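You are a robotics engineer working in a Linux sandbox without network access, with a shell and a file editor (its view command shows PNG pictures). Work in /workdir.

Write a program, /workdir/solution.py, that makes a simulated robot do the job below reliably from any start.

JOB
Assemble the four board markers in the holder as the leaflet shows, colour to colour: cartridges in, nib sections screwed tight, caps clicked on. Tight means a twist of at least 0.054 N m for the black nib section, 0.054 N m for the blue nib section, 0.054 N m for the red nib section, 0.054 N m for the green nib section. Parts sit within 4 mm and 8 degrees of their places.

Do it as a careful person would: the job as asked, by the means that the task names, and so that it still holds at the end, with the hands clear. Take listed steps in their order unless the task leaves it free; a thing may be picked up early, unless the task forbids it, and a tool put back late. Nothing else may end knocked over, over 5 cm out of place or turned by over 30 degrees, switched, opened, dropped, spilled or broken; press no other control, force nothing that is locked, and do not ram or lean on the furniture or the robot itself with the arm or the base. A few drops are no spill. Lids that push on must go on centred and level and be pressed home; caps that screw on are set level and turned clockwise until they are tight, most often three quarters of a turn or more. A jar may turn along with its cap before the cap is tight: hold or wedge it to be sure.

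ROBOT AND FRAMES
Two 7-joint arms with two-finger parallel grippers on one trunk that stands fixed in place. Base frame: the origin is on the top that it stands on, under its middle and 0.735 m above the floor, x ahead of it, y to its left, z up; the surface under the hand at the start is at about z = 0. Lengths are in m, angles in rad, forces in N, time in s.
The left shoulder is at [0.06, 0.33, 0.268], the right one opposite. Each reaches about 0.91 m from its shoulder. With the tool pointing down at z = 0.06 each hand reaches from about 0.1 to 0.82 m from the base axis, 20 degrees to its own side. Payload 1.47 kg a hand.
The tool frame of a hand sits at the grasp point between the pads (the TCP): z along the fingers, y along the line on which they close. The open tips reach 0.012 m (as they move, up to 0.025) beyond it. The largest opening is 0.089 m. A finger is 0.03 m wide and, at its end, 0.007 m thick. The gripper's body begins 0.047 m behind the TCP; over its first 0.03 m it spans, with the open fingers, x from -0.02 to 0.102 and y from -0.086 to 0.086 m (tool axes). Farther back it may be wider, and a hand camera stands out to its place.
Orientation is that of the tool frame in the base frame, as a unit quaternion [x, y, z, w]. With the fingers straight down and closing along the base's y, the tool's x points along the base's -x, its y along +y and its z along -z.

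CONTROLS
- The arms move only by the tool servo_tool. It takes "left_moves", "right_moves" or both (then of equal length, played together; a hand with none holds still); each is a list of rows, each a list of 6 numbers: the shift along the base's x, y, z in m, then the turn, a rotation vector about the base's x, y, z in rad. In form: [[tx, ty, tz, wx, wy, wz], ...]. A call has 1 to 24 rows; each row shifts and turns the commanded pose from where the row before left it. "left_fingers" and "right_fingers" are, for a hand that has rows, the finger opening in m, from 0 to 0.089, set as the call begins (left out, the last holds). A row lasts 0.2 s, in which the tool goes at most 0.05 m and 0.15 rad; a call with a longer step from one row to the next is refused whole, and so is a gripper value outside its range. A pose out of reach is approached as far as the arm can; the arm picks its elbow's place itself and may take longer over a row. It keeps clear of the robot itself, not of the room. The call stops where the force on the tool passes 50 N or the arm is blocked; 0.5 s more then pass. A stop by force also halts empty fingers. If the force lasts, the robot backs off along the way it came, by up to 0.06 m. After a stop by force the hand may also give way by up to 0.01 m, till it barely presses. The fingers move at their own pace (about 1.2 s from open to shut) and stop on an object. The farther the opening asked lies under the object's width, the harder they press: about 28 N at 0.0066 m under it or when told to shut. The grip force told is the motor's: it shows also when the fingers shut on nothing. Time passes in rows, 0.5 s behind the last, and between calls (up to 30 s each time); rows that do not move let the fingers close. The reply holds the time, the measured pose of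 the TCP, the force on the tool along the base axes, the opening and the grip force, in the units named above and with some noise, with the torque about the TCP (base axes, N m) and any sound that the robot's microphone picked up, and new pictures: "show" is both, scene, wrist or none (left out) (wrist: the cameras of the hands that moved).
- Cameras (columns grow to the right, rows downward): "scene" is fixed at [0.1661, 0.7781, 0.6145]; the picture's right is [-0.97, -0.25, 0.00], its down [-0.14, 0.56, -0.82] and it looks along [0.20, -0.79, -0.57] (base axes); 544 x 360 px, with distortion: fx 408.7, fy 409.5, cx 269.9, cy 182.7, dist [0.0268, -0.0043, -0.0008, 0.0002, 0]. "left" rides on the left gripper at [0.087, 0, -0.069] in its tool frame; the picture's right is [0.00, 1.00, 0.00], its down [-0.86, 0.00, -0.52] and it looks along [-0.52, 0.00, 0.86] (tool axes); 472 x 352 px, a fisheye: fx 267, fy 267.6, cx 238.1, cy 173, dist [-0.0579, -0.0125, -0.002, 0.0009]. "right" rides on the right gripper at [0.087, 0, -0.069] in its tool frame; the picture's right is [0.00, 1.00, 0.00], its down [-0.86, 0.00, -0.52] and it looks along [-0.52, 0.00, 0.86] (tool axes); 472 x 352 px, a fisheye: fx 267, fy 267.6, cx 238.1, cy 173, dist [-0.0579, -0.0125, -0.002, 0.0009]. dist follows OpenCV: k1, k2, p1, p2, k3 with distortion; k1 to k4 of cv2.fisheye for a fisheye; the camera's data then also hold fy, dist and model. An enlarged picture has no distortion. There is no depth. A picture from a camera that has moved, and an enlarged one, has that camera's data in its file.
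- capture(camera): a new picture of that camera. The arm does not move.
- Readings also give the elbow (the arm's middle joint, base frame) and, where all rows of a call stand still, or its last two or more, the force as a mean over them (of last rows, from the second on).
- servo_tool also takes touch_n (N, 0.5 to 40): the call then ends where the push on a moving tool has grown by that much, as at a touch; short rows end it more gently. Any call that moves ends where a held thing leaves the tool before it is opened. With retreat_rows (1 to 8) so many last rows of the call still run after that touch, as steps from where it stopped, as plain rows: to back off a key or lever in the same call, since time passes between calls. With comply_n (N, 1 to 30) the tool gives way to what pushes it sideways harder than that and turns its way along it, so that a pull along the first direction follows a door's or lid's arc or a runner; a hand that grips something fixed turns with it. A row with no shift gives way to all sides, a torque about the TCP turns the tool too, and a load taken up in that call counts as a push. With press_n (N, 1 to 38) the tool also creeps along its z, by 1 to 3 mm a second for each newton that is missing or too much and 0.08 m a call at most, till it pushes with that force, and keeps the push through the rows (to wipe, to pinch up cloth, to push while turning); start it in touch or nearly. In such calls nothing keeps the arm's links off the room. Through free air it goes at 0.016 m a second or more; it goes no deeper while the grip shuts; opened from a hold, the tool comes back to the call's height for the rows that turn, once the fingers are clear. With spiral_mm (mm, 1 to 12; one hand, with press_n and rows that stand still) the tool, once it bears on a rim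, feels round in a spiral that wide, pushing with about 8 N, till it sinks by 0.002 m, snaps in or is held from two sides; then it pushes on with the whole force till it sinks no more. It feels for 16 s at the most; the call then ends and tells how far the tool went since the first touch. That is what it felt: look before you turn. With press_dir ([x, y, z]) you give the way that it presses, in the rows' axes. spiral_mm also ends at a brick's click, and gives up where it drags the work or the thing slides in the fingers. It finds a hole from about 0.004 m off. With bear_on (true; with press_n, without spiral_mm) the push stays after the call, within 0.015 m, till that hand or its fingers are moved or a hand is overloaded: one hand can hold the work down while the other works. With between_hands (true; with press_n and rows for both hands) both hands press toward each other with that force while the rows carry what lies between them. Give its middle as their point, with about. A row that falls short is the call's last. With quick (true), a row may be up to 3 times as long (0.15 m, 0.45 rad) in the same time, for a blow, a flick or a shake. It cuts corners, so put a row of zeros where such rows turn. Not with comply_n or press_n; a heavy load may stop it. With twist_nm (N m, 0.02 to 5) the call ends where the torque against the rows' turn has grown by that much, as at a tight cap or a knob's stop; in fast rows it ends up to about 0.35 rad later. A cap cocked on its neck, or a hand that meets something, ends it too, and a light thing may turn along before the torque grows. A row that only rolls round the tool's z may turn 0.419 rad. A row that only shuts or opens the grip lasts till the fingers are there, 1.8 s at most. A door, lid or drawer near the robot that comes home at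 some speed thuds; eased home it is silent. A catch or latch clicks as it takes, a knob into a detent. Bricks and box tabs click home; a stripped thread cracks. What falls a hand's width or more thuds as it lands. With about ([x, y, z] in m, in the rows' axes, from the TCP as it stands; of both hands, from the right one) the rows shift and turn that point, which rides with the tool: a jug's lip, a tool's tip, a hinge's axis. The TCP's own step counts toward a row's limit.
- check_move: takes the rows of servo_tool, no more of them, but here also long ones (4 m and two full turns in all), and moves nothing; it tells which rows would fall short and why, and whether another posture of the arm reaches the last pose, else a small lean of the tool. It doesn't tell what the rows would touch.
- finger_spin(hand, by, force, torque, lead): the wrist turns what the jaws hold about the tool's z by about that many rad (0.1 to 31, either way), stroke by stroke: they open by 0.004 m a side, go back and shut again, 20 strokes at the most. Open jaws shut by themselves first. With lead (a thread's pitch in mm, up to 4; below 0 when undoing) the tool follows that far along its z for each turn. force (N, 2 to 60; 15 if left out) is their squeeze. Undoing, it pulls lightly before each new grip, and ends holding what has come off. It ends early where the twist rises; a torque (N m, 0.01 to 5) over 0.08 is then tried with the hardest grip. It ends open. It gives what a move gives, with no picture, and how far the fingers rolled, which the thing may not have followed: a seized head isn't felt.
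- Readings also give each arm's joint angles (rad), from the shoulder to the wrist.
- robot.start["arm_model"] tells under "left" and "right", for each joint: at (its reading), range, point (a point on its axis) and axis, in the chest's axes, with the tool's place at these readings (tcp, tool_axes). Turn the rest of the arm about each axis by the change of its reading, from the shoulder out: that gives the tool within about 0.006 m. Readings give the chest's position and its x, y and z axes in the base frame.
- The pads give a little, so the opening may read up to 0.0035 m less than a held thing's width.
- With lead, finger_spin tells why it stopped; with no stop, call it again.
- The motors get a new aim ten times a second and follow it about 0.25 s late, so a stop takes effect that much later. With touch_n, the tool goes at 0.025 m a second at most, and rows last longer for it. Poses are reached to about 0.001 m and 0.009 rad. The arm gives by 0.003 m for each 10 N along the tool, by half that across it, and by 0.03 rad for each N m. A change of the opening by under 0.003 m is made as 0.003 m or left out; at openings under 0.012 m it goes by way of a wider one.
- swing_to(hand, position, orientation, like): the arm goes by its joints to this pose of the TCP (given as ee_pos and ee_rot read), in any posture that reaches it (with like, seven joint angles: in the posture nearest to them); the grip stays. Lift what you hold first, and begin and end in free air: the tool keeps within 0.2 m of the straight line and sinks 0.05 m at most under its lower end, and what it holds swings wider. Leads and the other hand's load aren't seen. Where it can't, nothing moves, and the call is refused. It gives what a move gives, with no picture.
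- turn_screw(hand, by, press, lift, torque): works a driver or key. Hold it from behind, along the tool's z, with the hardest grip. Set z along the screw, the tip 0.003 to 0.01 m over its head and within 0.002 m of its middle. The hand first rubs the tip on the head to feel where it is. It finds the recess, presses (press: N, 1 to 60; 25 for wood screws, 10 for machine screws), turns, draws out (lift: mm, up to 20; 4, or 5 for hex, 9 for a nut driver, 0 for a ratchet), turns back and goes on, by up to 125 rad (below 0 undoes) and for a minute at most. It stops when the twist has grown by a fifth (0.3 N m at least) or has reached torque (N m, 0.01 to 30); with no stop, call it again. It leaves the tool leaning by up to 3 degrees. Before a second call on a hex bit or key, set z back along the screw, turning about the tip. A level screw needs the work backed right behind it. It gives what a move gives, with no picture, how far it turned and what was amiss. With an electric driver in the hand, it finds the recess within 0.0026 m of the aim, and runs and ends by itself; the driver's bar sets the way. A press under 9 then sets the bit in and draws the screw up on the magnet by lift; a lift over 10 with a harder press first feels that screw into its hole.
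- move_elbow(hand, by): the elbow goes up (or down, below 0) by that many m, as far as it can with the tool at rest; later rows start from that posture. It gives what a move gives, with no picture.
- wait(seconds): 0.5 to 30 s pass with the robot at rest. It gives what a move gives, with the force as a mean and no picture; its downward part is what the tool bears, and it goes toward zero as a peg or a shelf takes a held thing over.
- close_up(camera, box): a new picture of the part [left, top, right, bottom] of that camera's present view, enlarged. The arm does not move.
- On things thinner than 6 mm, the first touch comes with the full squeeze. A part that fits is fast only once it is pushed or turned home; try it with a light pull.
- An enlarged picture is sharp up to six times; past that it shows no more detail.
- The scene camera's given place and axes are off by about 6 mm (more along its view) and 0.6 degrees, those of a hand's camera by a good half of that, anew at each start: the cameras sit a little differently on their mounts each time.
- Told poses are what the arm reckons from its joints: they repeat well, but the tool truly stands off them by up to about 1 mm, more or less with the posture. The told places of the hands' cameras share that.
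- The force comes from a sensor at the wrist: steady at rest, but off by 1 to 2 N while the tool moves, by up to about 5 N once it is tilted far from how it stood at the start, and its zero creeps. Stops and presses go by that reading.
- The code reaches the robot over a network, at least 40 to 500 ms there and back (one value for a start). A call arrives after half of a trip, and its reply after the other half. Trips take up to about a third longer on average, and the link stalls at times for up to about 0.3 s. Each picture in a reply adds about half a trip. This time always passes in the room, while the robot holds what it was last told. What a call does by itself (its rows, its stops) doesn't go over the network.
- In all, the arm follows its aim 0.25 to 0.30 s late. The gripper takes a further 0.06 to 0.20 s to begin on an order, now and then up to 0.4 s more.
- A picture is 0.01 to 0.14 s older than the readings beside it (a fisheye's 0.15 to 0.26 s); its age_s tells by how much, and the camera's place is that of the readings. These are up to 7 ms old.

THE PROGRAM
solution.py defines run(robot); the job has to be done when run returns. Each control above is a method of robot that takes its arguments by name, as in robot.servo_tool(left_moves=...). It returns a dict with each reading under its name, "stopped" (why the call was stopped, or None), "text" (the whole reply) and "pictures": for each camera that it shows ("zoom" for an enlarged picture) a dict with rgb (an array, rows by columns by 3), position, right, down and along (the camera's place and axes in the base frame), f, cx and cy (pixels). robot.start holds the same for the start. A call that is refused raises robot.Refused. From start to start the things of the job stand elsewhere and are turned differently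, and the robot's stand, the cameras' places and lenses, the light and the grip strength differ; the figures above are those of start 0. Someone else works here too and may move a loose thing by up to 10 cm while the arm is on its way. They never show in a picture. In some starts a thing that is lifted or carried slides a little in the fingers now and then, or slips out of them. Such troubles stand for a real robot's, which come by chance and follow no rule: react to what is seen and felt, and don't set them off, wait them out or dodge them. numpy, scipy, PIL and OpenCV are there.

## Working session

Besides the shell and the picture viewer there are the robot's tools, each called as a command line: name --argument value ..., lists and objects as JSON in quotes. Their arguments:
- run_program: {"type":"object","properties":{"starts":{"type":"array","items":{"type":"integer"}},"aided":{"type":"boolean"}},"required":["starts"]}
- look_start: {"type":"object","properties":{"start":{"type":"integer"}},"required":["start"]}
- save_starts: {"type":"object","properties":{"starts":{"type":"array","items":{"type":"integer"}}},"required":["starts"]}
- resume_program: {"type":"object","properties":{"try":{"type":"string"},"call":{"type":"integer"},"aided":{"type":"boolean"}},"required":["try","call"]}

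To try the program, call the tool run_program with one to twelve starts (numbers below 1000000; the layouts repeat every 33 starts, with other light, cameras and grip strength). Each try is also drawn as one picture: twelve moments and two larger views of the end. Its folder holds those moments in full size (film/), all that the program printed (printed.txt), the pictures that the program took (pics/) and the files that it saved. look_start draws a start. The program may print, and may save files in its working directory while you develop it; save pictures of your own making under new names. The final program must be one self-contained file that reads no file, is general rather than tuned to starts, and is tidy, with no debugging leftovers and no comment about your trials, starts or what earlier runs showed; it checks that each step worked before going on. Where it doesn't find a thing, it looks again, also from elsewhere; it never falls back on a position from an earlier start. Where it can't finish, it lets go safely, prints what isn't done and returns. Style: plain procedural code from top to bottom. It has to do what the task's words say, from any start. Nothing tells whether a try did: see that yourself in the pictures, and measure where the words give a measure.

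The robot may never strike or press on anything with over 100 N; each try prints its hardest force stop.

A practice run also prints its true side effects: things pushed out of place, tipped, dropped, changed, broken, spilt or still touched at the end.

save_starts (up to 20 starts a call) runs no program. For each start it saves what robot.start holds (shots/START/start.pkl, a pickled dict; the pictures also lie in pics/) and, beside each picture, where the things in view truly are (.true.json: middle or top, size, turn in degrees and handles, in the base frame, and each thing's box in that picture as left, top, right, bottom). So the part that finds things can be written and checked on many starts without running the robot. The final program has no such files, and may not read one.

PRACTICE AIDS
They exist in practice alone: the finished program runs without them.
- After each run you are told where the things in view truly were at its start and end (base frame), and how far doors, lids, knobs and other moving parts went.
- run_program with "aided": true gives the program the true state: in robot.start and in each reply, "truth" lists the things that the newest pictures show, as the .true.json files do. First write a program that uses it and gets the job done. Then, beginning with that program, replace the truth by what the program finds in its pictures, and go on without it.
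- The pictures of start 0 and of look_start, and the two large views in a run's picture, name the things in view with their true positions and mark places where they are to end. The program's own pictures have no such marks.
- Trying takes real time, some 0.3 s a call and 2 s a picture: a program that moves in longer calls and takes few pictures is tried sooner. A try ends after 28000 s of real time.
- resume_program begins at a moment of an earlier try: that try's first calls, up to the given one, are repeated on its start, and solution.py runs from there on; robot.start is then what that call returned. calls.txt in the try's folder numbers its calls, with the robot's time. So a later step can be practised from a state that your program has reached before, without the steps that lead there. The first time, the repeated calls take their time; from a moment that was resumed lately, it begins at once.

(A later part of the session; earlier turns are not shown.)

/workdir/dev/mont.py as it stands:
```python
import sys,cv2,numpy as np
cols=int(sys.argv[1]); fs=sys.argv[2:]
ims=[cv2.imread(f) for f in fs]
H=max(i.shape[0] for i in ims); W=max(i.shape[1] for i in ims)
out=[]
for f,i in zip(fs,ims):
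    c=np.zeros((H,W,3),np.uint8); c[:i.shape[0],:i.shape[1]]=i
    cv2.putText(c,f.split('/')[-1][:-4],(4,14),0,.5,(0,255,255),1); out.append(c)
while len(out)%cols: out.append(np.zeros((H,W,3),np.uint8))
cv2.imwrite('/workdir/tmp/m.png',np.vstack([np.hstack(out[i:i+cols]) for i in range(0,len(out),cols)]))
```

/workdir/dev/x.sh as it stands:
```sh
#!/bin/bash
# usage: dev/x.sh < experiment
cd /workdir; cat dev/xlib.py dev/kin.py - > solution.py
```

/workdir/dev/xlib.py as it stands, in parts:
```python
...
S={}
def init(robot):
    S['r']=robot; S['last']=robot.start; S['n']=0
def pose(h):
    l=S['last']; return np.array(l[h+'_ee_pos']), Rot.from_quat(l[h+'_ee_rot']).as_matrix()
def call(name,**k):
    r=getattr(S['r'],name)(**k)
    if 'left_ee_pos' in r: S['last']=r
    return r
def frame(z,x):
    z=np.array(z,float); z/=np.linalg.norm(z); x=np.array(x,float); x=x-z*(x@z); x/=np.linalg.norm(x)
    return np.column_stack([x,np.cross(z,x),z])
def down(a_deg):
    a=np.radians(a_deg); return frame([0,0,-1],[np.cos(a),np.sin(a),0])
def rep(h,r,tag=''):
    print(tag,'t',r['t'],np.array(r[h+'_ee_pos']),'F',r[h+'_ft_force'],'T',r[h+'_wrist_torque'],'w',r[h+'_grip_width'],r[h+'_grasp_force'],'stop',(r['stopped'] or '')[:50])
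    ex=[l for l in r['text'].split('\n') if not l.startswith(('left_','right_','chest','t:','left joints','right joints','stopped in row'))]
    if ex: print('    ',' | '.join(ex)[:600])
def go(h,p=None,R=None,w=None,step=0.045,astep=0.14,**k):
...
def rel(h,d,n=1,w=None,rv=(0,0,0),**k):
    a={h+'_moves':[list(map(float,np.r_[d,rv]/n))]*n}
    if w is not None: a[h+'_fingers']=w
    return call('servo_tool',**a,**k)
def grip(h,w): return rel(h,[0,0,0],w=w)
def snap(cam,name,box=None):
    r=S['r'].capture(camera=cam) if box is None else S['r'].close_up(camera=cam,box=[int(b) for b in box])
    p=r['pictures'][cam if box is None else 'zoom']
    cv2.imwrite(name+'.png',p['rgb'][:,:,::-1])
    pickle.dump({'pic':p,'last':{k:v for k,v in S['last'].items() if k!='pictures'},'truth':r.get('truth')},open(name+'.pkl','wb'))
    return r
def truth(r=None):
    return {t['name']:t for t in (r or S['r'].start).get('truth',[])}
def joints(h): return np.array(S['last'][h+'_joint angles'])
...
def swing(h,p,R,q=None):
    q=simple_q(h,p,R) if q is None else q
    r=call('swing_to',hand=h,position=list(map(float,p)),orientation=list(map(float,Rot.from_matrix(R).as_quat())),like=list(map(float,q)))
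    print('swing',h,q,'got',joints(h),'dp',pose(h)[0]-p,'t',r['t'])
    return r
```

View /workdir/tmp/m.png

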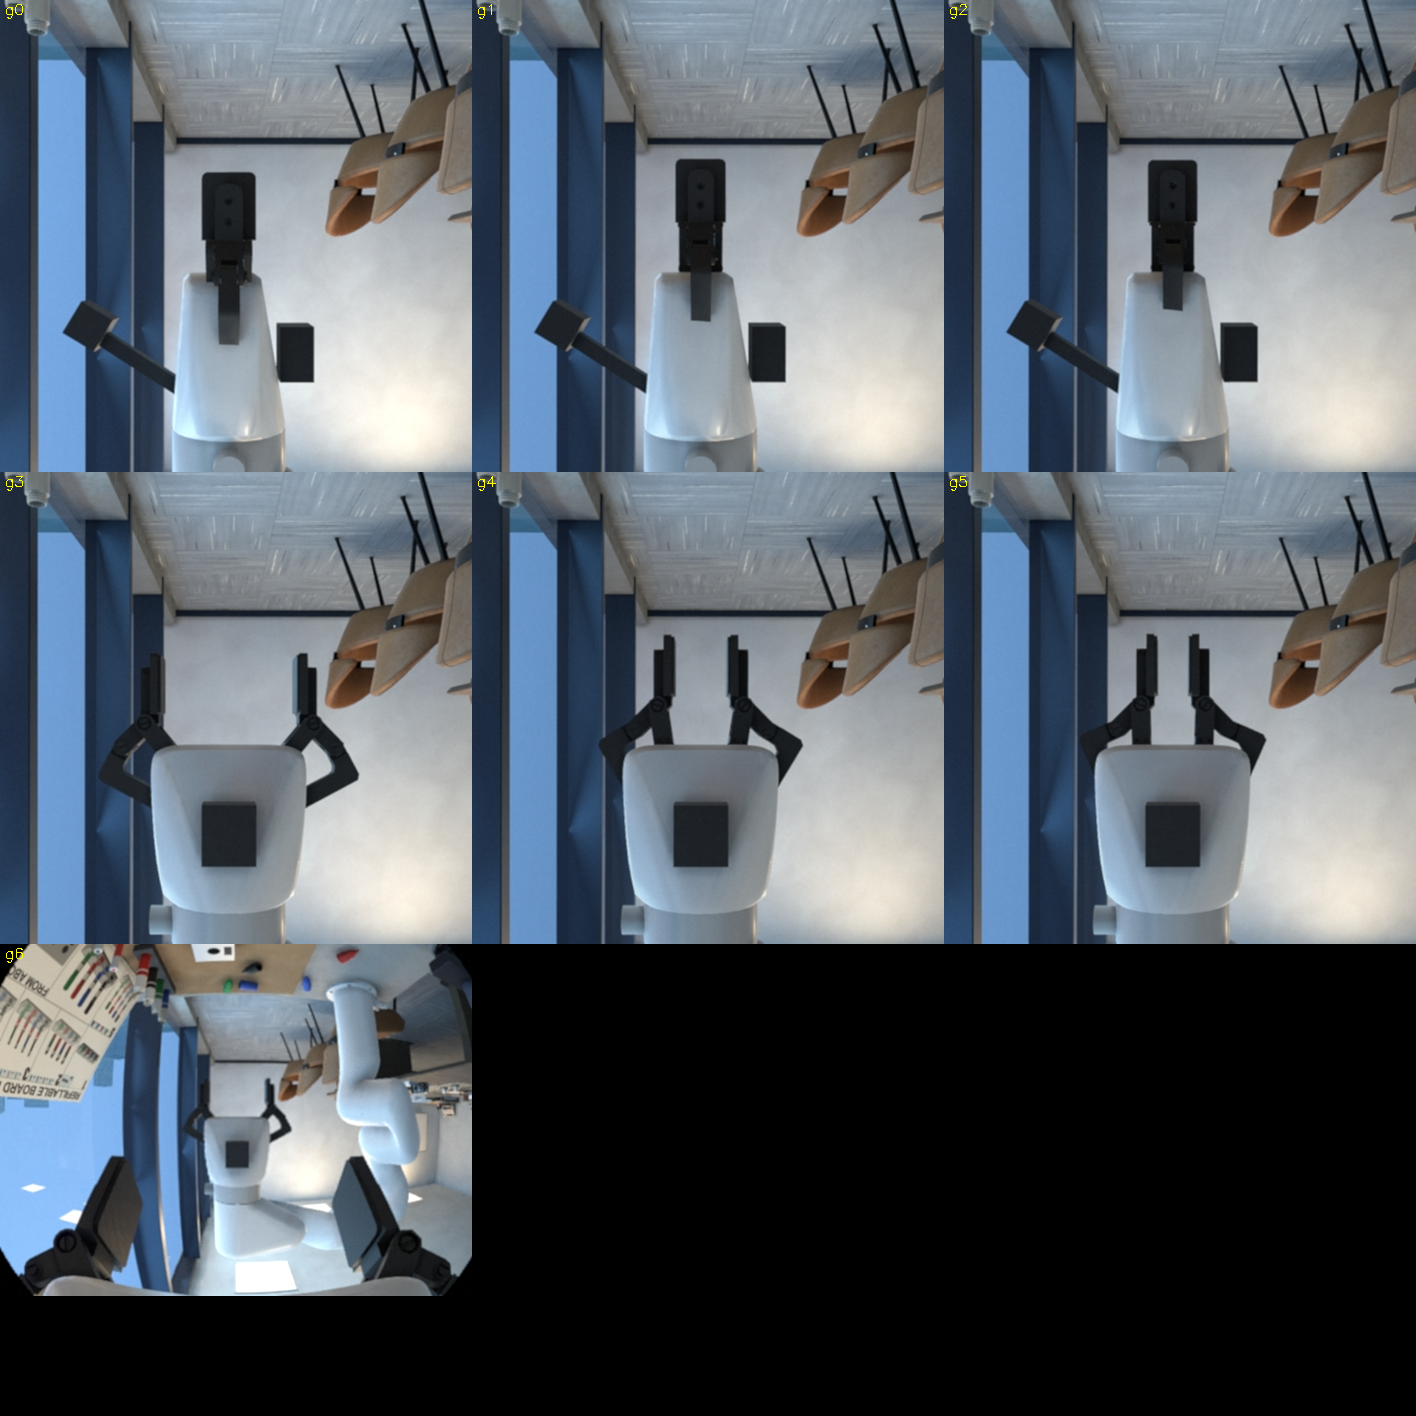

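```bash
cd /workdir; tail -2 runs/007_start1/calls.txt
cat >> dev/xlib.py <<'E'
CAMP=np.array([0.087,0,-0.069]); CAMA=np.array([-0.518,0,0.8555])
def look_pose(target,along,up,dist):
    # tool pose whose camera looks along 'along' at target; 'up' ~ tool x
    C=frame(along,up); a=np.arctan2(0.518,0.8555)
    R=C@Rot.from_rotvec([0,a,0]).as_matrix()
    return np.array(target)-C[:,2]*dist-R@CAMP,R
def fish(p,X):
    d=np.array(X)-p['position']; x,y,z=d@p['right'],d@p['down'],d@p['along']
    r=np.hypot(x,y); th=np.arctan2(r,z); k=p['dist']; td=th*(1+k[0]*th**2+k[1]*th**4+k[2]*th**6+k[3]*th**8)
    return np.array([p['cx']+p['f']*td*x/r,p['cy']+p['fy']*td*y/r])
def zoom(h,name,X,half):
    p=S['r'].capture(camera=h)['pictures'][h]; u=fish(p,X); s=half*267/np.linalg.norm(np.array(X)-p['position'])
    return snap(h,name,[u[0]-s,u[1]-s,u[0]+s,u[1]+s])
def uni(deg,el=0):
    a,e=np.radians([deg,el]); return np.array([np.cos(a)*np.cos(e),np.sin(a)*np.cos(e),np.sin(e)])
E
dev/x.sh <<'E'
def run(robot):
    init(robot); h='left'
    T=truth()
    swing(h,[0.33,0.22,0.25],down(0))
    for n,c,az in (('n',[0.306,0.247,0.017],20),('c',[0.307,0.316,0.019],-15)):
        p,R=look_pose(c,[0,0,-1],uni(az),0.2); swing(h,p,R)
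        r=zoom(h,n+'0',c,0.03); print({k:v for k,v in r['pictures']['zoom'].items() if k!='rgb'})
    c=[0.306,0.247,0.017]
    p,R=look_pose(c,uni(20,-35),uni(20,55),0.2); swing(h,p+[0,0,0],R) if False else None
    swing(h,[0.33,0.22,0.25],down(0))
    p,R=look_pose(c,uni(110,-40),uni(110,-130),0.2); swing(h,p,R); zoom(h,'n1',c,0.03); zoom(h,'c1',[0.307,0.316,0.019],0.03)
    p,R=look_pose(c,uni(20,-30),uni(20,-120),0.2); p[2]+=0.0; print(p)
    c=[0.367,0.15,0.1]
    swing(h,[0.33,0.22,0.25],down(0))
    p,R=look_pose(c,uni(180,-20),uni(180,-110),0.2); swing(h,p+[0,0,0.03],R); zoom(h,'b1',c,0.035)
    zoom(h,'n2',[0.306,0.247,0.017],0.03);zoom(h,'c2',[0.309,0.013,0.019],0.03)
E
```

```text
91 90.5 s capture
92 90.6 s close_up
```

resume_program --try "runs/007_start1" --call 92 --aided true

```text
start 1: the program ran to its end; ended at 114 s after 21 calls; force stops 0; side effects: none; picture: runs/009_start1/film.png
truly, at the start (base frame, m): marker holder middle [0.367, 0.075, 0.024], turned -90.0 degrees; black barrel middle [0.487, 0.215, 0.055], turned -90.0 degrees; black ink cartridge middle [0.487, 0.015, 0.06], turned -90.0 degrees; blue barrel middle [0.487, 0.315, 0.055], turned -90.0 degrees; blue ink cartridge middle [0.487, -0.085, 0.06], turned -90.0 degrees; red barrel middle [0.487, 0.165, 0.055], turned -90.0 degrees; red ink cartridge middle [0.487, 0.065, 0.06], turned -90.0 degrees; green barrel middle [0.487, 0.265, 0.055], turned -90.0 degrees; green ink cartridge middle [0.487, -0.035, 0.06], turned -90.0 degrees; black nib section middle [0.306, 0.247, 0.017], turned 110.0 degrees; black marker cap middle [0.309, 0.013, 0.019], turned -73.0 degrees; blue nib section middle [0.181, 0.3, 0.009], turned -170.0 degrees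; blue marker cap middle [0.307, 0.316, 0.019], turned -105.0 degrees; red nib section middle [0.133, 0.166, 0.009], turned -84.0 degrees; red marker cap middle [0.318, -0.068, 0.019], turned -72.0 degrees; green nib section middle [0.349, 0.313, 0.017], turned -40.0 degrees
truly, at the end (base frame, m): marker holder middle [0.367, 0.075, 0.024], turned -90.0 degrees; black barrel middle [0.367, 0.15, 0.061], turned -85.0 degrees; black ink cartridge middle [0.366, 0.149, 0.07], turned -86.0 degrees; blue barrel middle [0.487, 0.315, 0.055], turned -90.0 degrees; blue ink cartridge middle [0.487, -0.085, 0.06], turned -90.0 degrees; red barrel middle [0.487, 0.165, 0.055], turned -90.0 degrees; red ink cartridge middle [0.487, 0.065, 0.06], turned -90.0 degrees; green barrel middle [0.487, 0.265, 0.055], turned -90.0 degrees; green ink cartridge middle [0.487, -0.035, 0.06], turned -90.0 degrees; black nib section middle [0.306, 0.247, 0.017], turned 110.0 degrees; black marker cap middle [0.309, 0.013, 0.019], turned -73.0 degrees; blue nib section middle [0.181, 0.3, 0.009], turned -170.0 degrees; blue marker cap middle [0.307, 0.316, 0.019], turned -105.0 degrees; red nib section middle [0.133, 0.166, 0.009], turned -84.0 degrees; red marker cap middle [0.318, -0.068, 0.019], turned -72.0 degrees; green nib section middle [0.349, 0.313, 0.017], turned -40.0 degrees
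swing left [ 0.3342 -0.6436  0.0432  2.5417  0.0274  1.2432  0.36  ] got [ 0.321 -0.642  0.056  2.543  0.033  1.243  0.353] dp [ 0.0002  0.     -0.0005] t 94.3
swing left [ 1.1686 -0.2104  0.0993  2.8767  2.2648 -0.7076 -0.78  ] got [ 1.131 -0.213  0.131  2.876  2.272 -0.7   -0.792] dp [-0.0001 -0.0002 -0.0001] t 97.6
{'position': array([0.3063, 0.2463, 0.218 ]), 'right': array([ 0.3414, -0.9399, -0.0007]), 'down': array([-0.9399, -0.3414,  0.0036]), 'along': array([-0.0037, -0.0005, -1.    ]), 'f': 1547.5, 'cx': 248.7, 'cy': 244.7, 'age_s': 0.194}
swing left [-0.6215 -0.6679 -0.1708  3.0874 -2.4032 -0.5439  1.5   ] got [-0.625 -0.665 -0.173  3.087 -2.4   -0.545  1.491] dp [ 0.0001  0.0007 -0.    ] t 103.9
{'position': array([0.3073, 0.3158, 0.2203]), 'right': array([-0.2593, -0.9658, -0.0009]), 'down': array([-0.9658,  0.2593,  0.0008]), 'along': array([-0.0005,  0.0011, -1.    ]), 'f': 1566.1, 'cx': 239.5, 'cy': 238.7, 'age_s': 0.207}
swing left [ 0.3342 -0.6436  0.0432  2.5417  0.0274  1.2432  0.36  ] got [ 0.326 -0.651  0.052  2.546  0.031  1.241  0.354] dp [-0.0006 -0.0003  0.0001] t 107.7
swing left [ 0.6306 -0.1961 -0.044   2.6014 -0.2363  1.017  -0.48  ] got [ 0.595 -0.19  -0.007  2.599 -0.229  1.018 -0.489] dp [-0.0002 -0.0004 -0.0009] t 109.5
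[0.2461 0.2252 0.0985]
swing left [ 0.3342 -0.6436  0.0432  2.5417  0.0274  1.2432  0.36  ] got [ 0.332 -0.648  0.047  2.546  0.028  1.237  0.36 ] dp [-0.0001  0.     -0.0004] t 111.7
swing left [0.2881 0.4103 0.0353 1.6091 0.1913 1.7691 0.3   ] got [0.309 0.412 0.012 1.607 0.195 1.77  0.293] dp [ 0.0003 -0.0002 -0.0005] t 113.7
```

```bash
cd /workdir; d=$(ls -d runs/* | tail -1); echo $d; python3 dev/mont.py 3 $d/{n0,c0,n1,c1,b1,n2,c2}.png
```

```text
runs/009_start1
```

View /workdir/tmp/m.png

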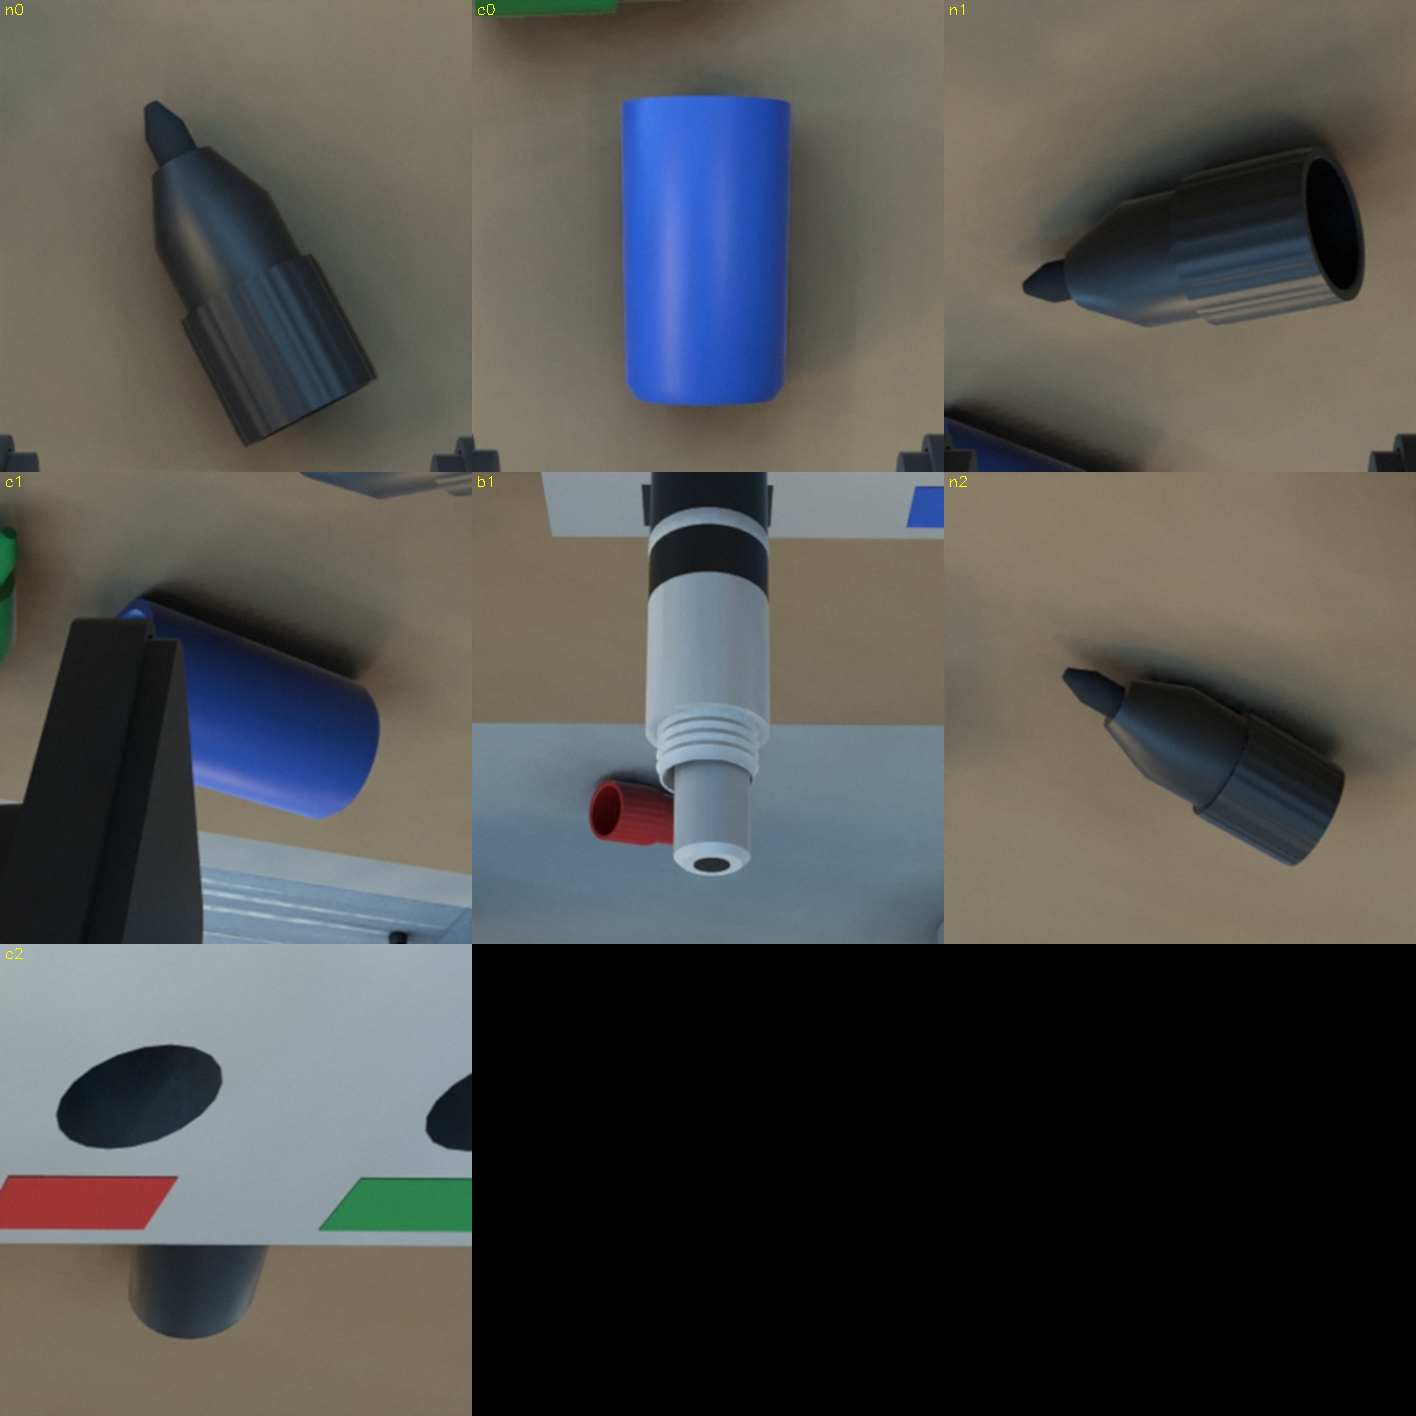

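```bash
cd /workdir
dev/x.sh <<'E'
def run(robot):
    init(robot); h='left'
    u=uni(47,-8); c=np.array([0.306,0.247,0.017]); base=c-0.023*u; g=base+0.009*u
    uh=uni(47); th=np.radians(45); Z=np.array([0,0,1.])
    R=frame(-np.cos(th)*Z-np.sin(th)*uh, Z)
    corner=np.array([g[0],g[1],0.0095]); p=corner-R@[-0.015,0,0.0255]
    swing(h,[0.33,0.22,0.25],down(0))
    swing(h,p+[0,0,0.08],R); grip(h,0.036)
    snap(h,'p0')
    rep(h,go(h,p+[0,0,0.008],R,step=0.02)); rep(h,go(h,p,R,step=0.002,touch_n=3))
    rep(h,grip(h,0.012)); snap(h,'p1')
    p,R=pose(h); ub=R.T@u; bb=R.T@(base-p); print(ub,bb)
    rep(h,rel(h,[0,0,0.16],n=6)); print(truth(snap(h,'p2')).get('black nib section'))
    zoom(h,'p3',pose(h)[0]+pose(h)[1]@bb,0.03)
    al=np.arccos(-ub[2])
    az=uni(180)
    R2=frame(-np.cos(al)*Z+np.sin(al)*az,-Z); print(R2@ub)
    top=np.array([0.367,0.15,0.107])
    p2=top-R2@bb
    swing(h,p2+[0,0,0.08],R2)
    go(h,p2+[0,0,0.022],R2)
    print(truth(snap(h,'p4')).get('black nib section')); zoom(h,'p5',top+[0,0,0.015],0.03)
    for i in range(16):
        r=rel(h,[0,0,-0.002],n=1,touch_n=2); rep(h,r,'down %.4f'%(pose(h)[0][2]-p2[2]))
        if r['stopped'] or r[h+'_ft_force'][2]>2.5: break
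    print(truth(snap(h,'p6')).get('black nib section')); zoom(h,'p7',top+[0,0,0.005],0.03)
    rep(h,grip(h,0.034)); rel(h,-0.05*R2[:,2],n=3)
    T=truth(zoom(h,'p8',top+[0,0,0.005],0.03)); print(T.get('black nib section'),T.get('black barrel'))
E
```

```text
(no output)
```

resume_program --try "runs/007_start1" --call 92 --aided true

```text
start 1: the program ran to its end; ended at 121 s after 31 calls; force stops 0; side effects: none; picture: runs/010_start1/film.png
truly, at the start (base frame, m): marker holder middle [0.367, 0.075, 0.024], turned -90.0 degrees; black barrel middle [0.487, 0.215, 0.055], turned -90.0 degrees; black ink cartridge middle [0.487, 0.015, 0.06], turned -90.0 degrees; blue barrel middle [0.487, 0.315, 0.055], turned -90.0 degrees; blue ink cartridge middle [0.487, -0.085, 0.06], turned -90.0 degrees; red barrel middle [0.487, 0.165, 0.055], turned -90.0 degrees; red ink cartridge middle [0.487, 0.065, 0.06], turned -90.0 degrees; green barrel middle [0.487, 0.265, 0.055], turned -90.0 degrees; green ink cartridge middle [0.487, -0.035, 0.06], turned -90.0 degrees; black nib section middle [0.306, 0.247, 0.017], turned 110.0 degrees; black marker cap middle [0.309, 0.013, 0.019], turned -73.0 degrees; blue nib section middle [0.181, 0.3, 0.009], turned -170.0 degrees; blue marker cap middle [0.307, 0.316, 0.019], turned -105.0 degrees; red nib section middle [0.133, 0.166, 0.009], turned -84.0 degrees; red marker cap middle [0.318, -0.068, 0.019], turned -72.0 degrees; green nib section middle [0.349, 0.313, 0.017], turned -40.0 degrees
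truly, at the end (base frame, m): marker holder middle [0.367, 0.075, 0.024], turned -90.0 degrees; black barrel middle [0.367, 0.15, 0.061], turned -84.0 degrees; blue barrel middle [0.487, 0.315, 0.055], turned -90.0 degrees; blue ink cartridge middle [0.487, -0.085, 0.06], turned -90.0 degrees; red barrel middle [0.487, 0.165, 0.055], turned -90.0 degrees; red ink cartridge middle [0.487, 0.065, 0.06], turned -90.0 degrees; green barrel middle [0.487, 0.265, 0.055], turned -90.0 degrees; green ink cartridge middle [0.487, -0.035, 0.06], turned -90.0 degrees; black nib section middle [0.367, 0.15, 0.128], turned -15.0 degrees; black marker cap middle [0.309, 0.013, 0.019], turned -73.0 degrees; blue nib section middle [0.181, 0.3, 0.009], turned -170.0 degrees; blue marker cap middle [0.307, 0.316, 0.019], turned -105.0 degrees; red nib section middle [0.133, 0.166, 0.009], turned -84.0 degrees; red marker cap middle [0.318, -0.068, 0.019], turned -72.0 degrees; green nib section middle [0.349, 0.313, 0.017], turned -40.0 degrees; green marker cap middle [0.17, -0.094, 0.011], turned -109.0 degrees
36  0.0432  2.5417  0.0274  1.2432  0.36  ] got [ 0.323 -0.642  0.054  2.543  0.031  1.241  0.354] dp [ 0.0004 -0.0001 -0.0004] t 94.3
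swing left [ 1.3326 -0.4615 -1.416   2.5725  0.1336  1.1945 -2.34  ] got [ 1.342 -0.469 -1.426  2.571  0.127  1.192 -2.334] dp [ 0.0001 -0.0004 -0.0002] t 98.1
 t 100.7 [0.3011 0.2426 0.047 ] F [-0.3, 0.0, -0.2] T [-0.02, -0.01, 0.04] w 0.0352 0.0 stop 
 t 102.3 [0.3021 0.2426 0.037 ] F [-0.7, 0.0, -0.2] T [-0.02, -0.05, 0.05] w 0.0352 0.0 stop 
 t 104.3 [0.3021 0.2425 0.0369] F [-0.8, -0.2, -0.3] T [-0.02, -0.05, 0.04] w 0.0196 28.2 stop 
[-0.8011  0.0012 -0.5985] [0.0002 0.0002 0.0237]
 t 106.2 [0.3018 0.2422 0.1977] F [-1.0, 0.0, -0.5] T [-0.05, -0.05, 0.08] w 0.0192 28.3 stop 
{'name': 'black nib section', 'centre': [0.306, 0.247, 0.178], 'size': [0.02, 0.02, 0.046], 'yaw': 114.0, 'tilt': 98, 'foot_top_z': [0.162, 0.194]}
[ 0.     -0.0012  1.    ]
swing left [0.2981 0.4317 0.0233 1.6648 0.266  1.9352 0.3   ] got [0.297 0.435 0.028 1.662 0.264 1.939 0.3  ] dp [ 0.0002 -0.0001 -0.    ] t 110.4
{'name': 'black nib section', 'centre': [0.367, 0.15, 0.152], 'size': [0.02, 0.02, 0.046], 'yaw': -18.0, 'tilt': 1, 'foot_top_z': [0.129, 0.176]}
down 0.0198 t 112.6 [0.3857 0.1501 0.1411] F [-0.2, 0.5, -0.6] T [-0.05, 0.07, 0.07] w 0.0192 27.9 stop 
down 0.0176 t 113.4 [0.3856 0.1501 0.1389] F [-0.2, 0.5, -0.5] T [-0.04, 0.05, 0.06] w 0.0192 28.0 stop 
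down 0.0157 t 114.2 [0.3858 0.1501 0.137 ] F [-0.4, 0.2, -0.7] T [-0.02, 0.05, 0.04] w 0.0192 28.0 stop 
down 0.0143 t 115.0 [0.386  0.15   0.1356] F [-0.5, 0.3, -0.7] T [-0.02, 0.07, 0.04] w 0.0192 27.5 stop 
down 0.0119 t 115.9 [0.3859 0.1501 0.1332] F [-0.7, 0.1, -1.0] T [-0.01, 0.05, 0.01] w 0.0192 28.1 stop 
down 0.0101 t 116.7 [0.3859 0.15   0.1314] F [-0.4, 0.0, -0.8] T [-0.01, 0.07, 0.0] w 0.0192 28.0 stop 
down 0.0091 t 117.8 [0.3861 0.15   0.1304] F [-0.3, 0.1, -0.2] T [-0.02, 0.01, 0.02] w 0.0192 27.7 stop stopped in row 1 (left hand): the force on the too
{'name': 'black nib section', 'centre': [0.368, 0.15, 0.139], 'size': [0.02, 0.02, 0.046], 'yaw': -18.0, 'tilt': 1, 'foot_top_z': [0.116, 0.163]}
 t 119.4 [0.3855 0.1507 0.1302] F [-0.3, 0.4, -0.4] T [-0.05, 0.04, 0.05] w 0.0336 0.0 stop 
{'name': 'black nib section', 'centre': [0.367, 0.15, 0.128], 'size': [0.02, 0.02, 0.046], 'yaw': -15.0, 'tilt': 0, 'foot_top_z': [0.105, 0.151]} {'name': 'black barrel', 'centre': [0.367, 0.15, 0.061], 'size': [0.02, 0.02, 0.093], 'yaw': -84.0, 'tilt': 0, 'foot_top_z': [0.014, 0.107]}
```

```bash
cd /workdir; d=$(ls -d runs/* | tail -1); echo $d; head -12 $d/printed.txt; tail -1 $d/calls.txt; python3 dev/mont.py 3 $d/p?.png
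```

```text
runs/010_start1
swing left [ 0.3342 -0.6436  0.0432  2.5417  0.0274  1.2432  0.36  ] got [ 0.323 -0.642  0.054  2.543  0.031  1.241  0.354] dp [ 0.0004 -0.0001 -0.0004] t 94.3
swing left [ 1.3326 -0.4615 -1.416   2.5725  0.1336  1.1945 -2.34  ] got [ 1.342 -0.469 -1.426  2.571  0.127  1.192 -2.334] dp [ 0.0001 -0.0004 -0.0002] t 98.1
 t 100.7 [0.3011 0.2426 0.047 ] F [-0.3, 0.0, -0.2] T [-0.02, -0.01, 0.04] w 0.0352 0.0 stop 
 t 102.3 [0.3021 0.2426 0.037 ] F [-0.7, 0.0, -0.2] T [-0.02, -0.05, 0.05] w 0.0352 0.0 stop 
 t 104.3 [0.3021 0.2425 0.0369] F [-0.8, -0.2, -0.3] T [-0.02, -0.05, 0.04] w 0.0196 28.2 stop 
[-0.8011  0.0012 -0.5985] [0.0002 0.0002 0.0237]
 t 106.2 [0.3018 0.2422 0.1977] F [-1.0, 0.0, -0.5] T [-0.05, -0.05, 0.08] w 0.0192 28.3 stop 
{'name': 'black nib section', 'centre': [0.306, 0.247, 0.178], 'size': [0.02, 0.02, 0.046], 'yaw': 114.0, 'tilt': 98, 'foot_top_z': [0.162, 0.194]}
[ 0.     -0.0012  1.    ]
swing left [0.2981 0.4317 0.0233 1.6648 0.266  1.9352 0.3   ] got [0.297 0.435 0.028 1.662 0.264 1.939 0.3  ] dp [ 0.0002 -0.0001 -0.    ] t 110.4
{'name': 'black nib section', 'centre': [0.367, 0.15, 0.152], 'size': [0.02, 0.02, 0.046], 'yaw': -18.0, 'tilt': 1, 'foot_top_z': [0.129, 0.176]}
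down 0.0198 t 112.6 [0.3857 0.1501 0.1411] F [-0.2, 0.5, -0.6] T [-0.05, 0.07, 0.07] w 0.0192 27.9 stop 
123 120.8 s close_up
```

View /workdir/tmp/m.png

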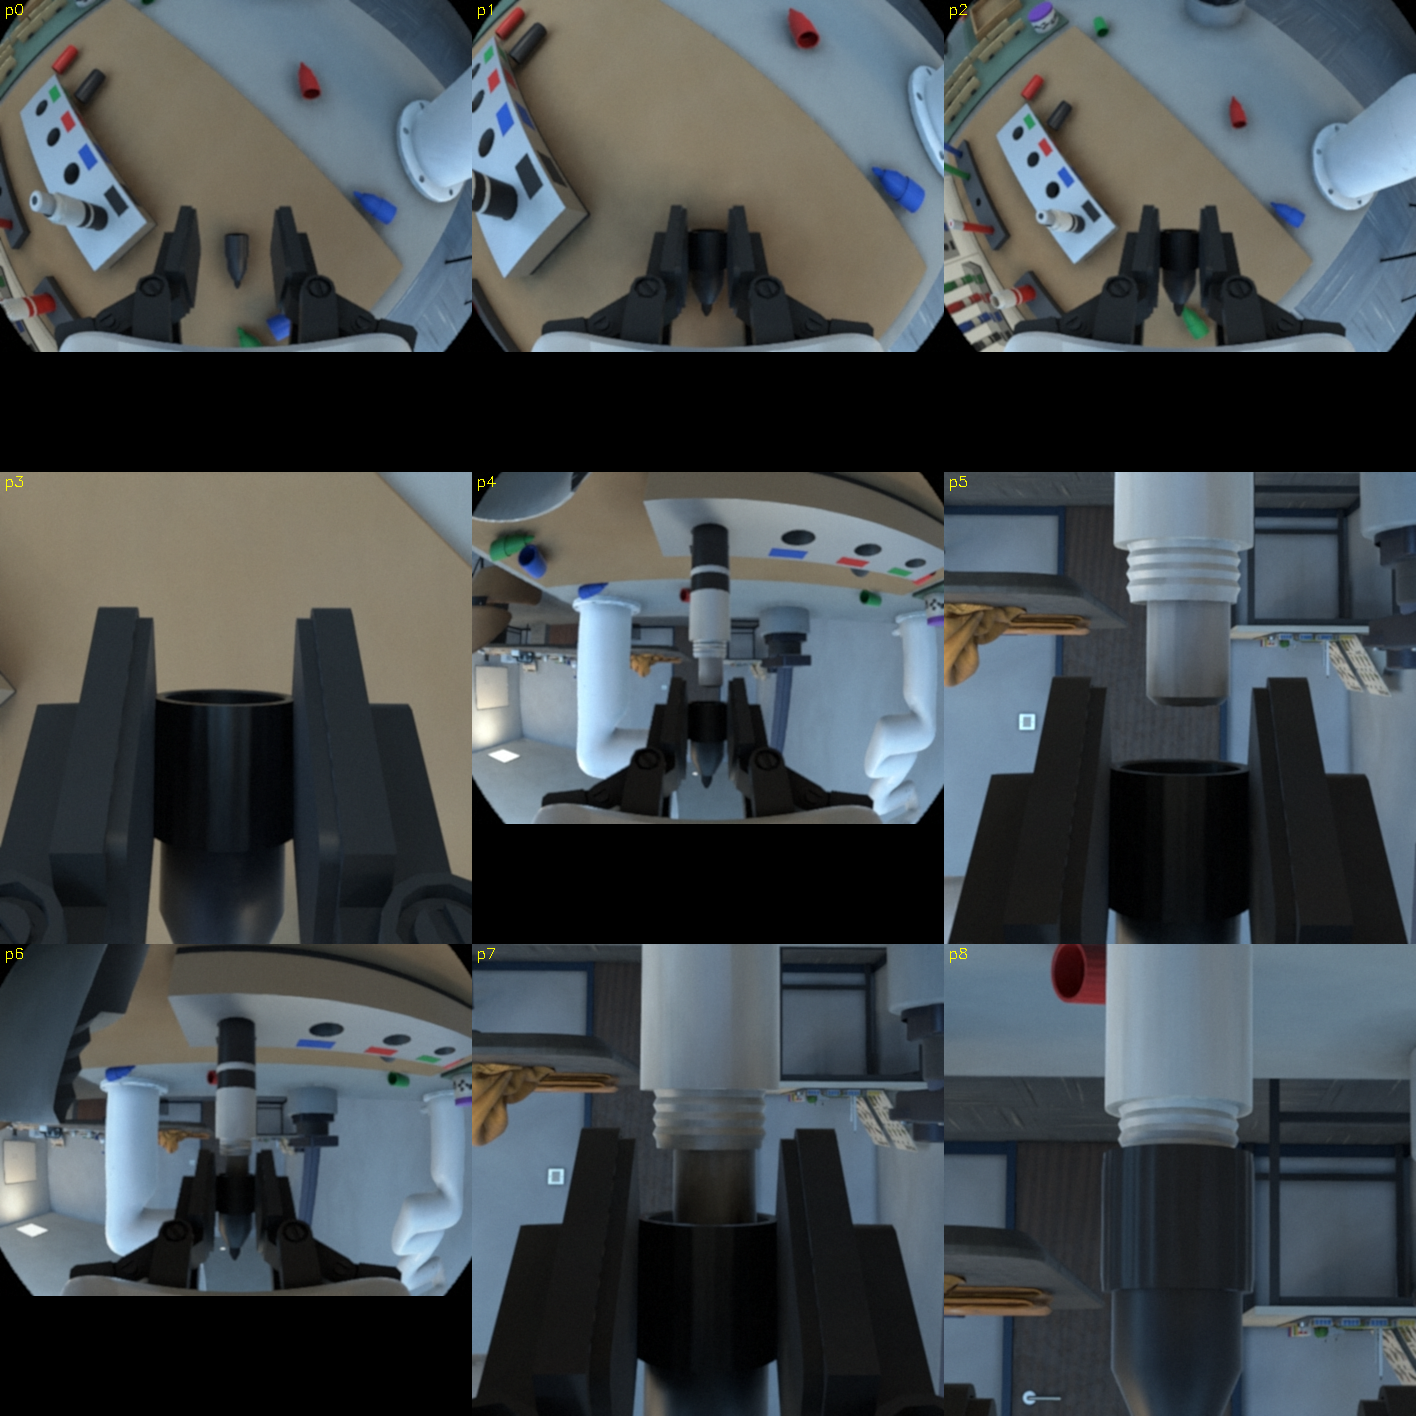

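```bash
cd /workdir; cat >> dev/xlib.py <<'E'
def tr(h,*names):
    T=truth(S['r'].capture(camera=h))
    print('   TRUE',[(n,T[n]['centre'],T[n]['yaw'],T[n]['tilt'],T[n]['foot_top_z']) for n in names if n in T])
E
dev/x.sh <<'E'
def run(robot):
    init(robot); h='left'
    rel(h,[0,0,0.08],n=3)
    swing(h,[0.367,0.15,0.22],down(-20))
    go(h,[0.367,0.15,0.133],down(-20),step=0.02,w=0.03)
    rep(h,grip(h,0.012)); tr(h,'black nib section','black barrel')
    for i in range(3):
        r=call('finger_spin',hand=h,by=3.14,force=15,torque=0.07,lead=2); rep(h,r,'spin'); tr(h,'black nib section','black barrel')
    snap(h,'s0')
E
```

```text
(no output)
```

resume_program --try "runs/010_start1" --call 123 --aided true

```text
start 1: the program ran to its end; ended at 182 s after 12 calls; force stops 0; side effects: none; picture: runs/011_start1/film.png
truly, at the start (base frame, m): marker holder middle [0.367, 0.075, 0.024], turned -90.0 degrees; black barrel middle [0.487, 0.215, 0.055], turned -90.0 degrees; black ink cartridge middle [0.487, 0.015, 0.06], turned -90.0 degrees; blue barrel middle [0.487, 0.315, 0.055], turned -90.0 degrees; blue ink cartridge middle [0.487, -0.085, 0.06], turned -90.0 degrees; red barrel middle [0.487, 0.165, 0.055], turned -90.0 degrees; red ink cartridge middle [0.487, 0.065, 0.06], turned -90.0 degrees; green barrel middle [0.487, 0.265, 0.055], turned -90.0 degrees; green ink cartridge middle [0.487, -0.035, 0.06], turned -90.0 degrees; black nib section middle [0.306, 0.247, 0.017], turned 110.0 degrees; black marker cap middle [0.309, 0.013, 0.019], turned -73.0 degrees; blue nib section middle [0.181, 0.3, 0.009], turned -170.0 degrees; blue marker cap middle [0.307, 0.316, 0.019], turned -105.0 degrees; red nib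 section middle [0.133, 0.166, 0.009], turned -84.0 degrees; red marker cap middle [0.318, -0.068, 0.019], turned -72.0 degrees; green nib section middle [0.349, 0.313, 0.017], turned -40.0 degrees
truly, at the end (base frame, m): marker holder middle [0.367, 0.075, 0.024], turned -90.0 degrees; black barrel middle [0.367, 0.15, 0.061], turned -138.0 degrees; blue barrel middle [0.487, 0.315, 0.055], turned -90.0 degrees; blue ink cartridge middle [0.487, -0.085, 0.06], turned -90.0 degrees; red barrel middle [0.487, 0.165, 0.055], turned -90.0 degrees; red ink cartridge middle [0.487, 0.065, 0.06], turned -90.0 degrees; green barrel middle [0.487, 0.265, 0.055], turned -90.0 degrees; green ink cartridge middle [0.487, -0.035, 0.06], turned -90.0 degrees; black nib section middle [0.367, 0.15, 0.127], turned 165.0 degrees; black marker cap middle [0.309, 0.013, 0.019], turned -73.0 degrees; blue nib section middle [0.181, 0.3, 0.009], turned -170.0 degrees; blue marker cap middle [0.307, 0.316, 0.019], turned -105.0 degrees; red nib section middle [0.133, 0.166, 0.009], turned -84.0 degrees; red marker cap middle [0.318, -0.068, 0.019], turned -72.0 degrees; green nib section middle [0.349, 0.313, 0.017], turned -40.0 degrees; green marker cap middle [0.17, -0.094, 0.011], turned -109.0 degrees
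swing left [ 0.5265 -0.3761  0.0034  2.4369  0.0014  1.0808  0.18  ] got [ 0.522 -0.374  0.009  2.435  0.003  1.084  0.176] dp [-0.0001 -0.0003  0.    ] t 124.1
 t 127.8 [0.3671 0.1505 0.133 ] F [0.0, -0.1, 0.3] T [0.02, 0.01, 0.0] w 0.0196 28.0 stop 
   TRUE [('black nib section', [0.367, 0.15, 0.128], -15.0, 0, [0.105, 0.151]), ('black barrel', [0.367, 0.15, 0.061], -84.0, 0, [0.014, 0.107])]
spin t 145.3 [0.3668 0.1506 0.1332] F [0.2, 0.1, 0.2] T [-0.01, 0.04, 0.0] w 0.0308 0.0 stop 
     fingers rolled: 3.142 | strokes: 3
   TRUE [('black nib section', [0.367, 0.15, 0.128], 165.0, 0, [0.105, 0.151]), ('black barrel', [0.367, 0.15, 0.061], 132.0, 0, [0.014, 0.107])]
spin t 163.9 [0.3661 0.1499 0.1331] F [-0.1, -0.2, 0.2] T [0.03, 0.0, 0.0] w 0.0308 0.2 stop 
     fingers rolled: 3.142 | strokes: 3
   TRUE [('black nib section', [0.367, 0.15, 0.128], -15.0, 0, [0.105, 0.151]), ('black barrel', [0.367, 0.15, 0.061], 8.0, 0, [0.014, 0.107])]
spin t 182.1 [0.3663 0.1504 0.1332] F [0.5, -0.2, 0.3] T [0.02, 0.09, 0.0] w 0.03 0.1 stop 
     fingers rolled: 3.142 | strokes: 3
   TRUE [('black nib section', [0.367, 0.15, 0.127], 165.0, 0, [0.104, 0.15]), ('black barrel', [0.367, 0.15, 0.061], -138.0, 0, [0.014, 0.107])]
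```

```bash
cd /workdir; dev/x.sh <<'E'
def run(robot):
    init(robot); h='left'; g='right'; Z=np.array([0,0,1.])
    rel(h,[0,0,0.08],n=3)
    swing(h,[0.40,0.25,0.25],down(0))
    al=np.radians(55); R=frame(-np.cos(al)*Z+np.sin(al)*uni(0),-Z)
    p=np.array([0.367,0.15,0.068])-R@[0,0,0.012]
    swing(g,[0.27,0.0,0.25],R); grip(g,0.034)
    swing(g,p-0.06*R[:,2],R)
    rep(g,go(g,p,R,step=0.015)); rep(g,grip(g,0.012))
    tr(g,'black nib section','black barrel')
    swing(h,[0.367,0.15,0.22],down(0))
    rep(h,go(h,[0.367,0.15,0.133],down(0),step=0.02,w=0.03))
    rep(h,grip(h,0.012)); tr(h,'black nib section','black barrel')
    snap('scene','s1',[180,150,380,280])
    for i in range(8):
        r=call('finger_spin',hand=h,by=3.14,force=15,torque=0.07,lead=2); rep(h,r,'spin'); rep(g,r); print(joints(h)); tr(h,'black nib section','black barrel')
        if 'twist' in r['text']: break
    snap(h,'s0'); snap(g,'s2')
E
```

```text
(no output)
```

resume_program --try "runs/010_start1" --call 123 --aided true

```text
start 1: the program ran to its end; ended at 261 s after 25 calls; force stops 0; side effects: marker black barrel is still touched; picture: runs/012_start1/film.png
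truly, at the start (base frame, m): marker holder middle [0.367, 0.075, 0.024], turned -90.0 degrees; black barrel middle [0.487, 0.215, 0.055], turned -90.0 degrees; black ink cartridge middle [0.487, 0.015, 0.06], turned -90.0 degrees; blue barrel middle [0.487, 0.315, 0.055], turned -90.0 degrees; blue ink cartridge middle [0.487, -0.085, 0.06], turned -90.0 degrees; red barrel middle [0.487, 0.165, 0.055], turned -90.0 degrees; red ink cartridge middle [0.487, 0.065, 0.06], turned -90.0 degrees; green barrel middle [0.487, 0.265, 0.055], turned -90.0 degrees; green ink cartridge middle [0.487, -0.035, 0.06], turned -90.0 degrees; black nib section middle [0.306, 0.247, 0.017], turned 110.0 degrees; black marker cap middle [0.309, 0.013, 0.019], turned -73.0 degrees; blue nib section middle [0.181, 0.3, 0.009], turned -170.0 degrees; blue marker cap middle [0.307, 0.316, 0.019], turned -105.0 degrees; red nib section middle [0.133, 0.166, 0.009], turned -84.0 degrees; red marker cap middle [0.318, -0.068, 0.019], turned -72.0 degrees; green nib section middle [0.349, 0.313, 0.017], turned -40.0 degrees
truly, at the end (base frame, m): marker holder middle [0.367, 0.075, 0.024], turned -90.0 degrees; black barrel middle [0.367, 0.15, 0.061], turned -82.0 degrees; blue barrel middle [0.487, 0.315, 0.055], turned -90.0 degrees; blue ink cartridge middle [0.487, -0.085, 0.06], turned -90.0 degrees; red barrel middle [0.487, 0.165, 0.055], turned -90.0 degrees; red ink cartridge middle [0.487, 0.065, 0.06], turned -90.0 degrees; green barrel middle [0.487, 0.265, 0.055], turned -90.0 degrees; green ink cartridge middle [0.487, -0.035, 0.06], turned -90.0 degrees; black nib section middle [0.369, 0.149, 0.124], turned -95.0 degrees; black marker cap middle [0.308, 0.013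, 0.019], turned -73.0 degrees; blue nib section middle [0.181, 0.3, 0.009], turned -170.0 degrees; blue marker cap middle [0.307, 0.316, 0.019], turned -105.0 degrees; red marker cap middle [0.317, -0.068, 0.019], turned -72.0 degrees; green nib section middle [0.349, 0.313, 0.017], turned -40.0 degrees; green marker cap middle [0.17, -0.094, 0.011], turned -109.0 degrees; brown work board middle [0.367, 0.115, 0.012], turned -90.0 degrees
0.1] T [0.02, 0.0, 0.0] w 0.0748 0.0 stop 
     fingers rolled: 3.142 | strokes: 5
 t 179.0 [0.3573 0.1496 0.0756] F [0.9, 0.0, 0.8] T [-0.06, -0.07, 0.0] w 0.0192 27.8 stop 
     fingers rolled: 3.142 | strokes: 5
[ 0.841 -0.253 -0.312  2.571 -0.106  0.815 -2.625]
   TRUE [('black nib section', [0.37, 0.149, 0.127], 158.0, 2, [0.104, 0.151]), ('black barrel', [0.368, 0.15, 0.061], -83.0, 2, [0.014, 0.108])]
spin t 202.7 [0.3693 0.1493 0.1373] F [0.3, 0.0, 0.3] T [0.0, 0.06, -0.01] w 0.0296 0.0 stop 
     fingers rolled: 3.142 | strokes: 3
 t 202.7 [0.3571 0.1496 0.0756] F [0.1, -0.1, 0.5] T [-0.05, -0.08, 0.01] w 0.0192 27.8 stop 
     fingers rolled: 3.142 | strokes: 3
[ 0.782 -0.251 -0.257  2.58  -0.08   0.803 -2.653]
   TRUE [('black nib section', [0.37, 0.149, 0.126], -22.0, 2, [0.103, 0.15]), ('black barrel', [0.368, 0.15, 0.061], -83.0, 2, [0.014, 0.108])]
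spin t 220.2 [0.3701 0.1501 0.1362] F [0.1, -0.1, 0.7] T [0.0, 0.03, 0.0] w 0.0296 0.0 stop 
     fingers rolled: 3.142 | strokes: 2
 t 220.2 [0.3571 0.1496 0.0756] F [-0.2, 0.0, 0.6] T [-0.05, -0.04, 0.02] w 0.0192 28.0 stop 
     fingers rolled: 3.142 | strokes: 2
[ 1.241 -0.323 -0.717  2.58  -0.284  0.817 -2.492]
   TRUE [('black nib section', [0.37, 0.149, 0.125], 159.0, 2, [0.102, 0.149]), ('black barrel', [0.368, 0.15, 0.061], -83.0, 2, [0.014, 0.108])]
spin t 237.3 [0.3691 0.1501 0.1351] F [-0.4, -0.1, 1.0] T [0.01, -0.04, -0.01] w 0.0296 0.0 stop 
     fingers rolled: 3.142 | strokes: 2
 t 237.3 [0.3572 0.1494 0.0755] F [0.0, -0.4, 0.5] T [-0.1, -0.01, 0.0] w 0.0192 27.7 stop 
     fingers rolled: 3.142 | strokes: 2
[ 1.058 -0.286 -0.538  2.588 -0.188  0.796 -2.569]
   TRUE [('black nib section', [0.369, 0.149, 0.124], -21.0, 2, [0.101, 0.148]), ('black barrel', [0.368, 0.15, 0.061], -82.0, 2, [0.014, 0.108])]
spin t 260.2 [0.369  0.1501 0.1351] F [0.4, 0.0, 0.8] T [0.0, 0.04, -0.01] w 0.0292 0.0 stop the twist at the wrist rose to the torque asked fo
     fingers rolled: 1.222 | strokes: 3 | stopped: the twist at the wrist rose to the torque asked for
 t 260.2 [0.3568 0.1496 0.0755] F [-0.9, -0.5, -0.1] T [-0.03, -0.11, 0.06] w 0.0192 27.6 stop the twist at the wrist rose to the torque asked fo
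     fingers rolled: 1.222 | strokes: 3 | stopped: the twist at the wrist rose to the torque asked for
[ 0.929 -0.26  -0.408  2.58  -0.126  0.803 -0.763]
   TRUE [('black nib section', [0.369, 0.149, 0.124], -95.0, 2, [0.1, 0.147]), ('black barrel', [0.367, 0.15, 0.061], -82.0, 2, [0.014, 0.108])]
```

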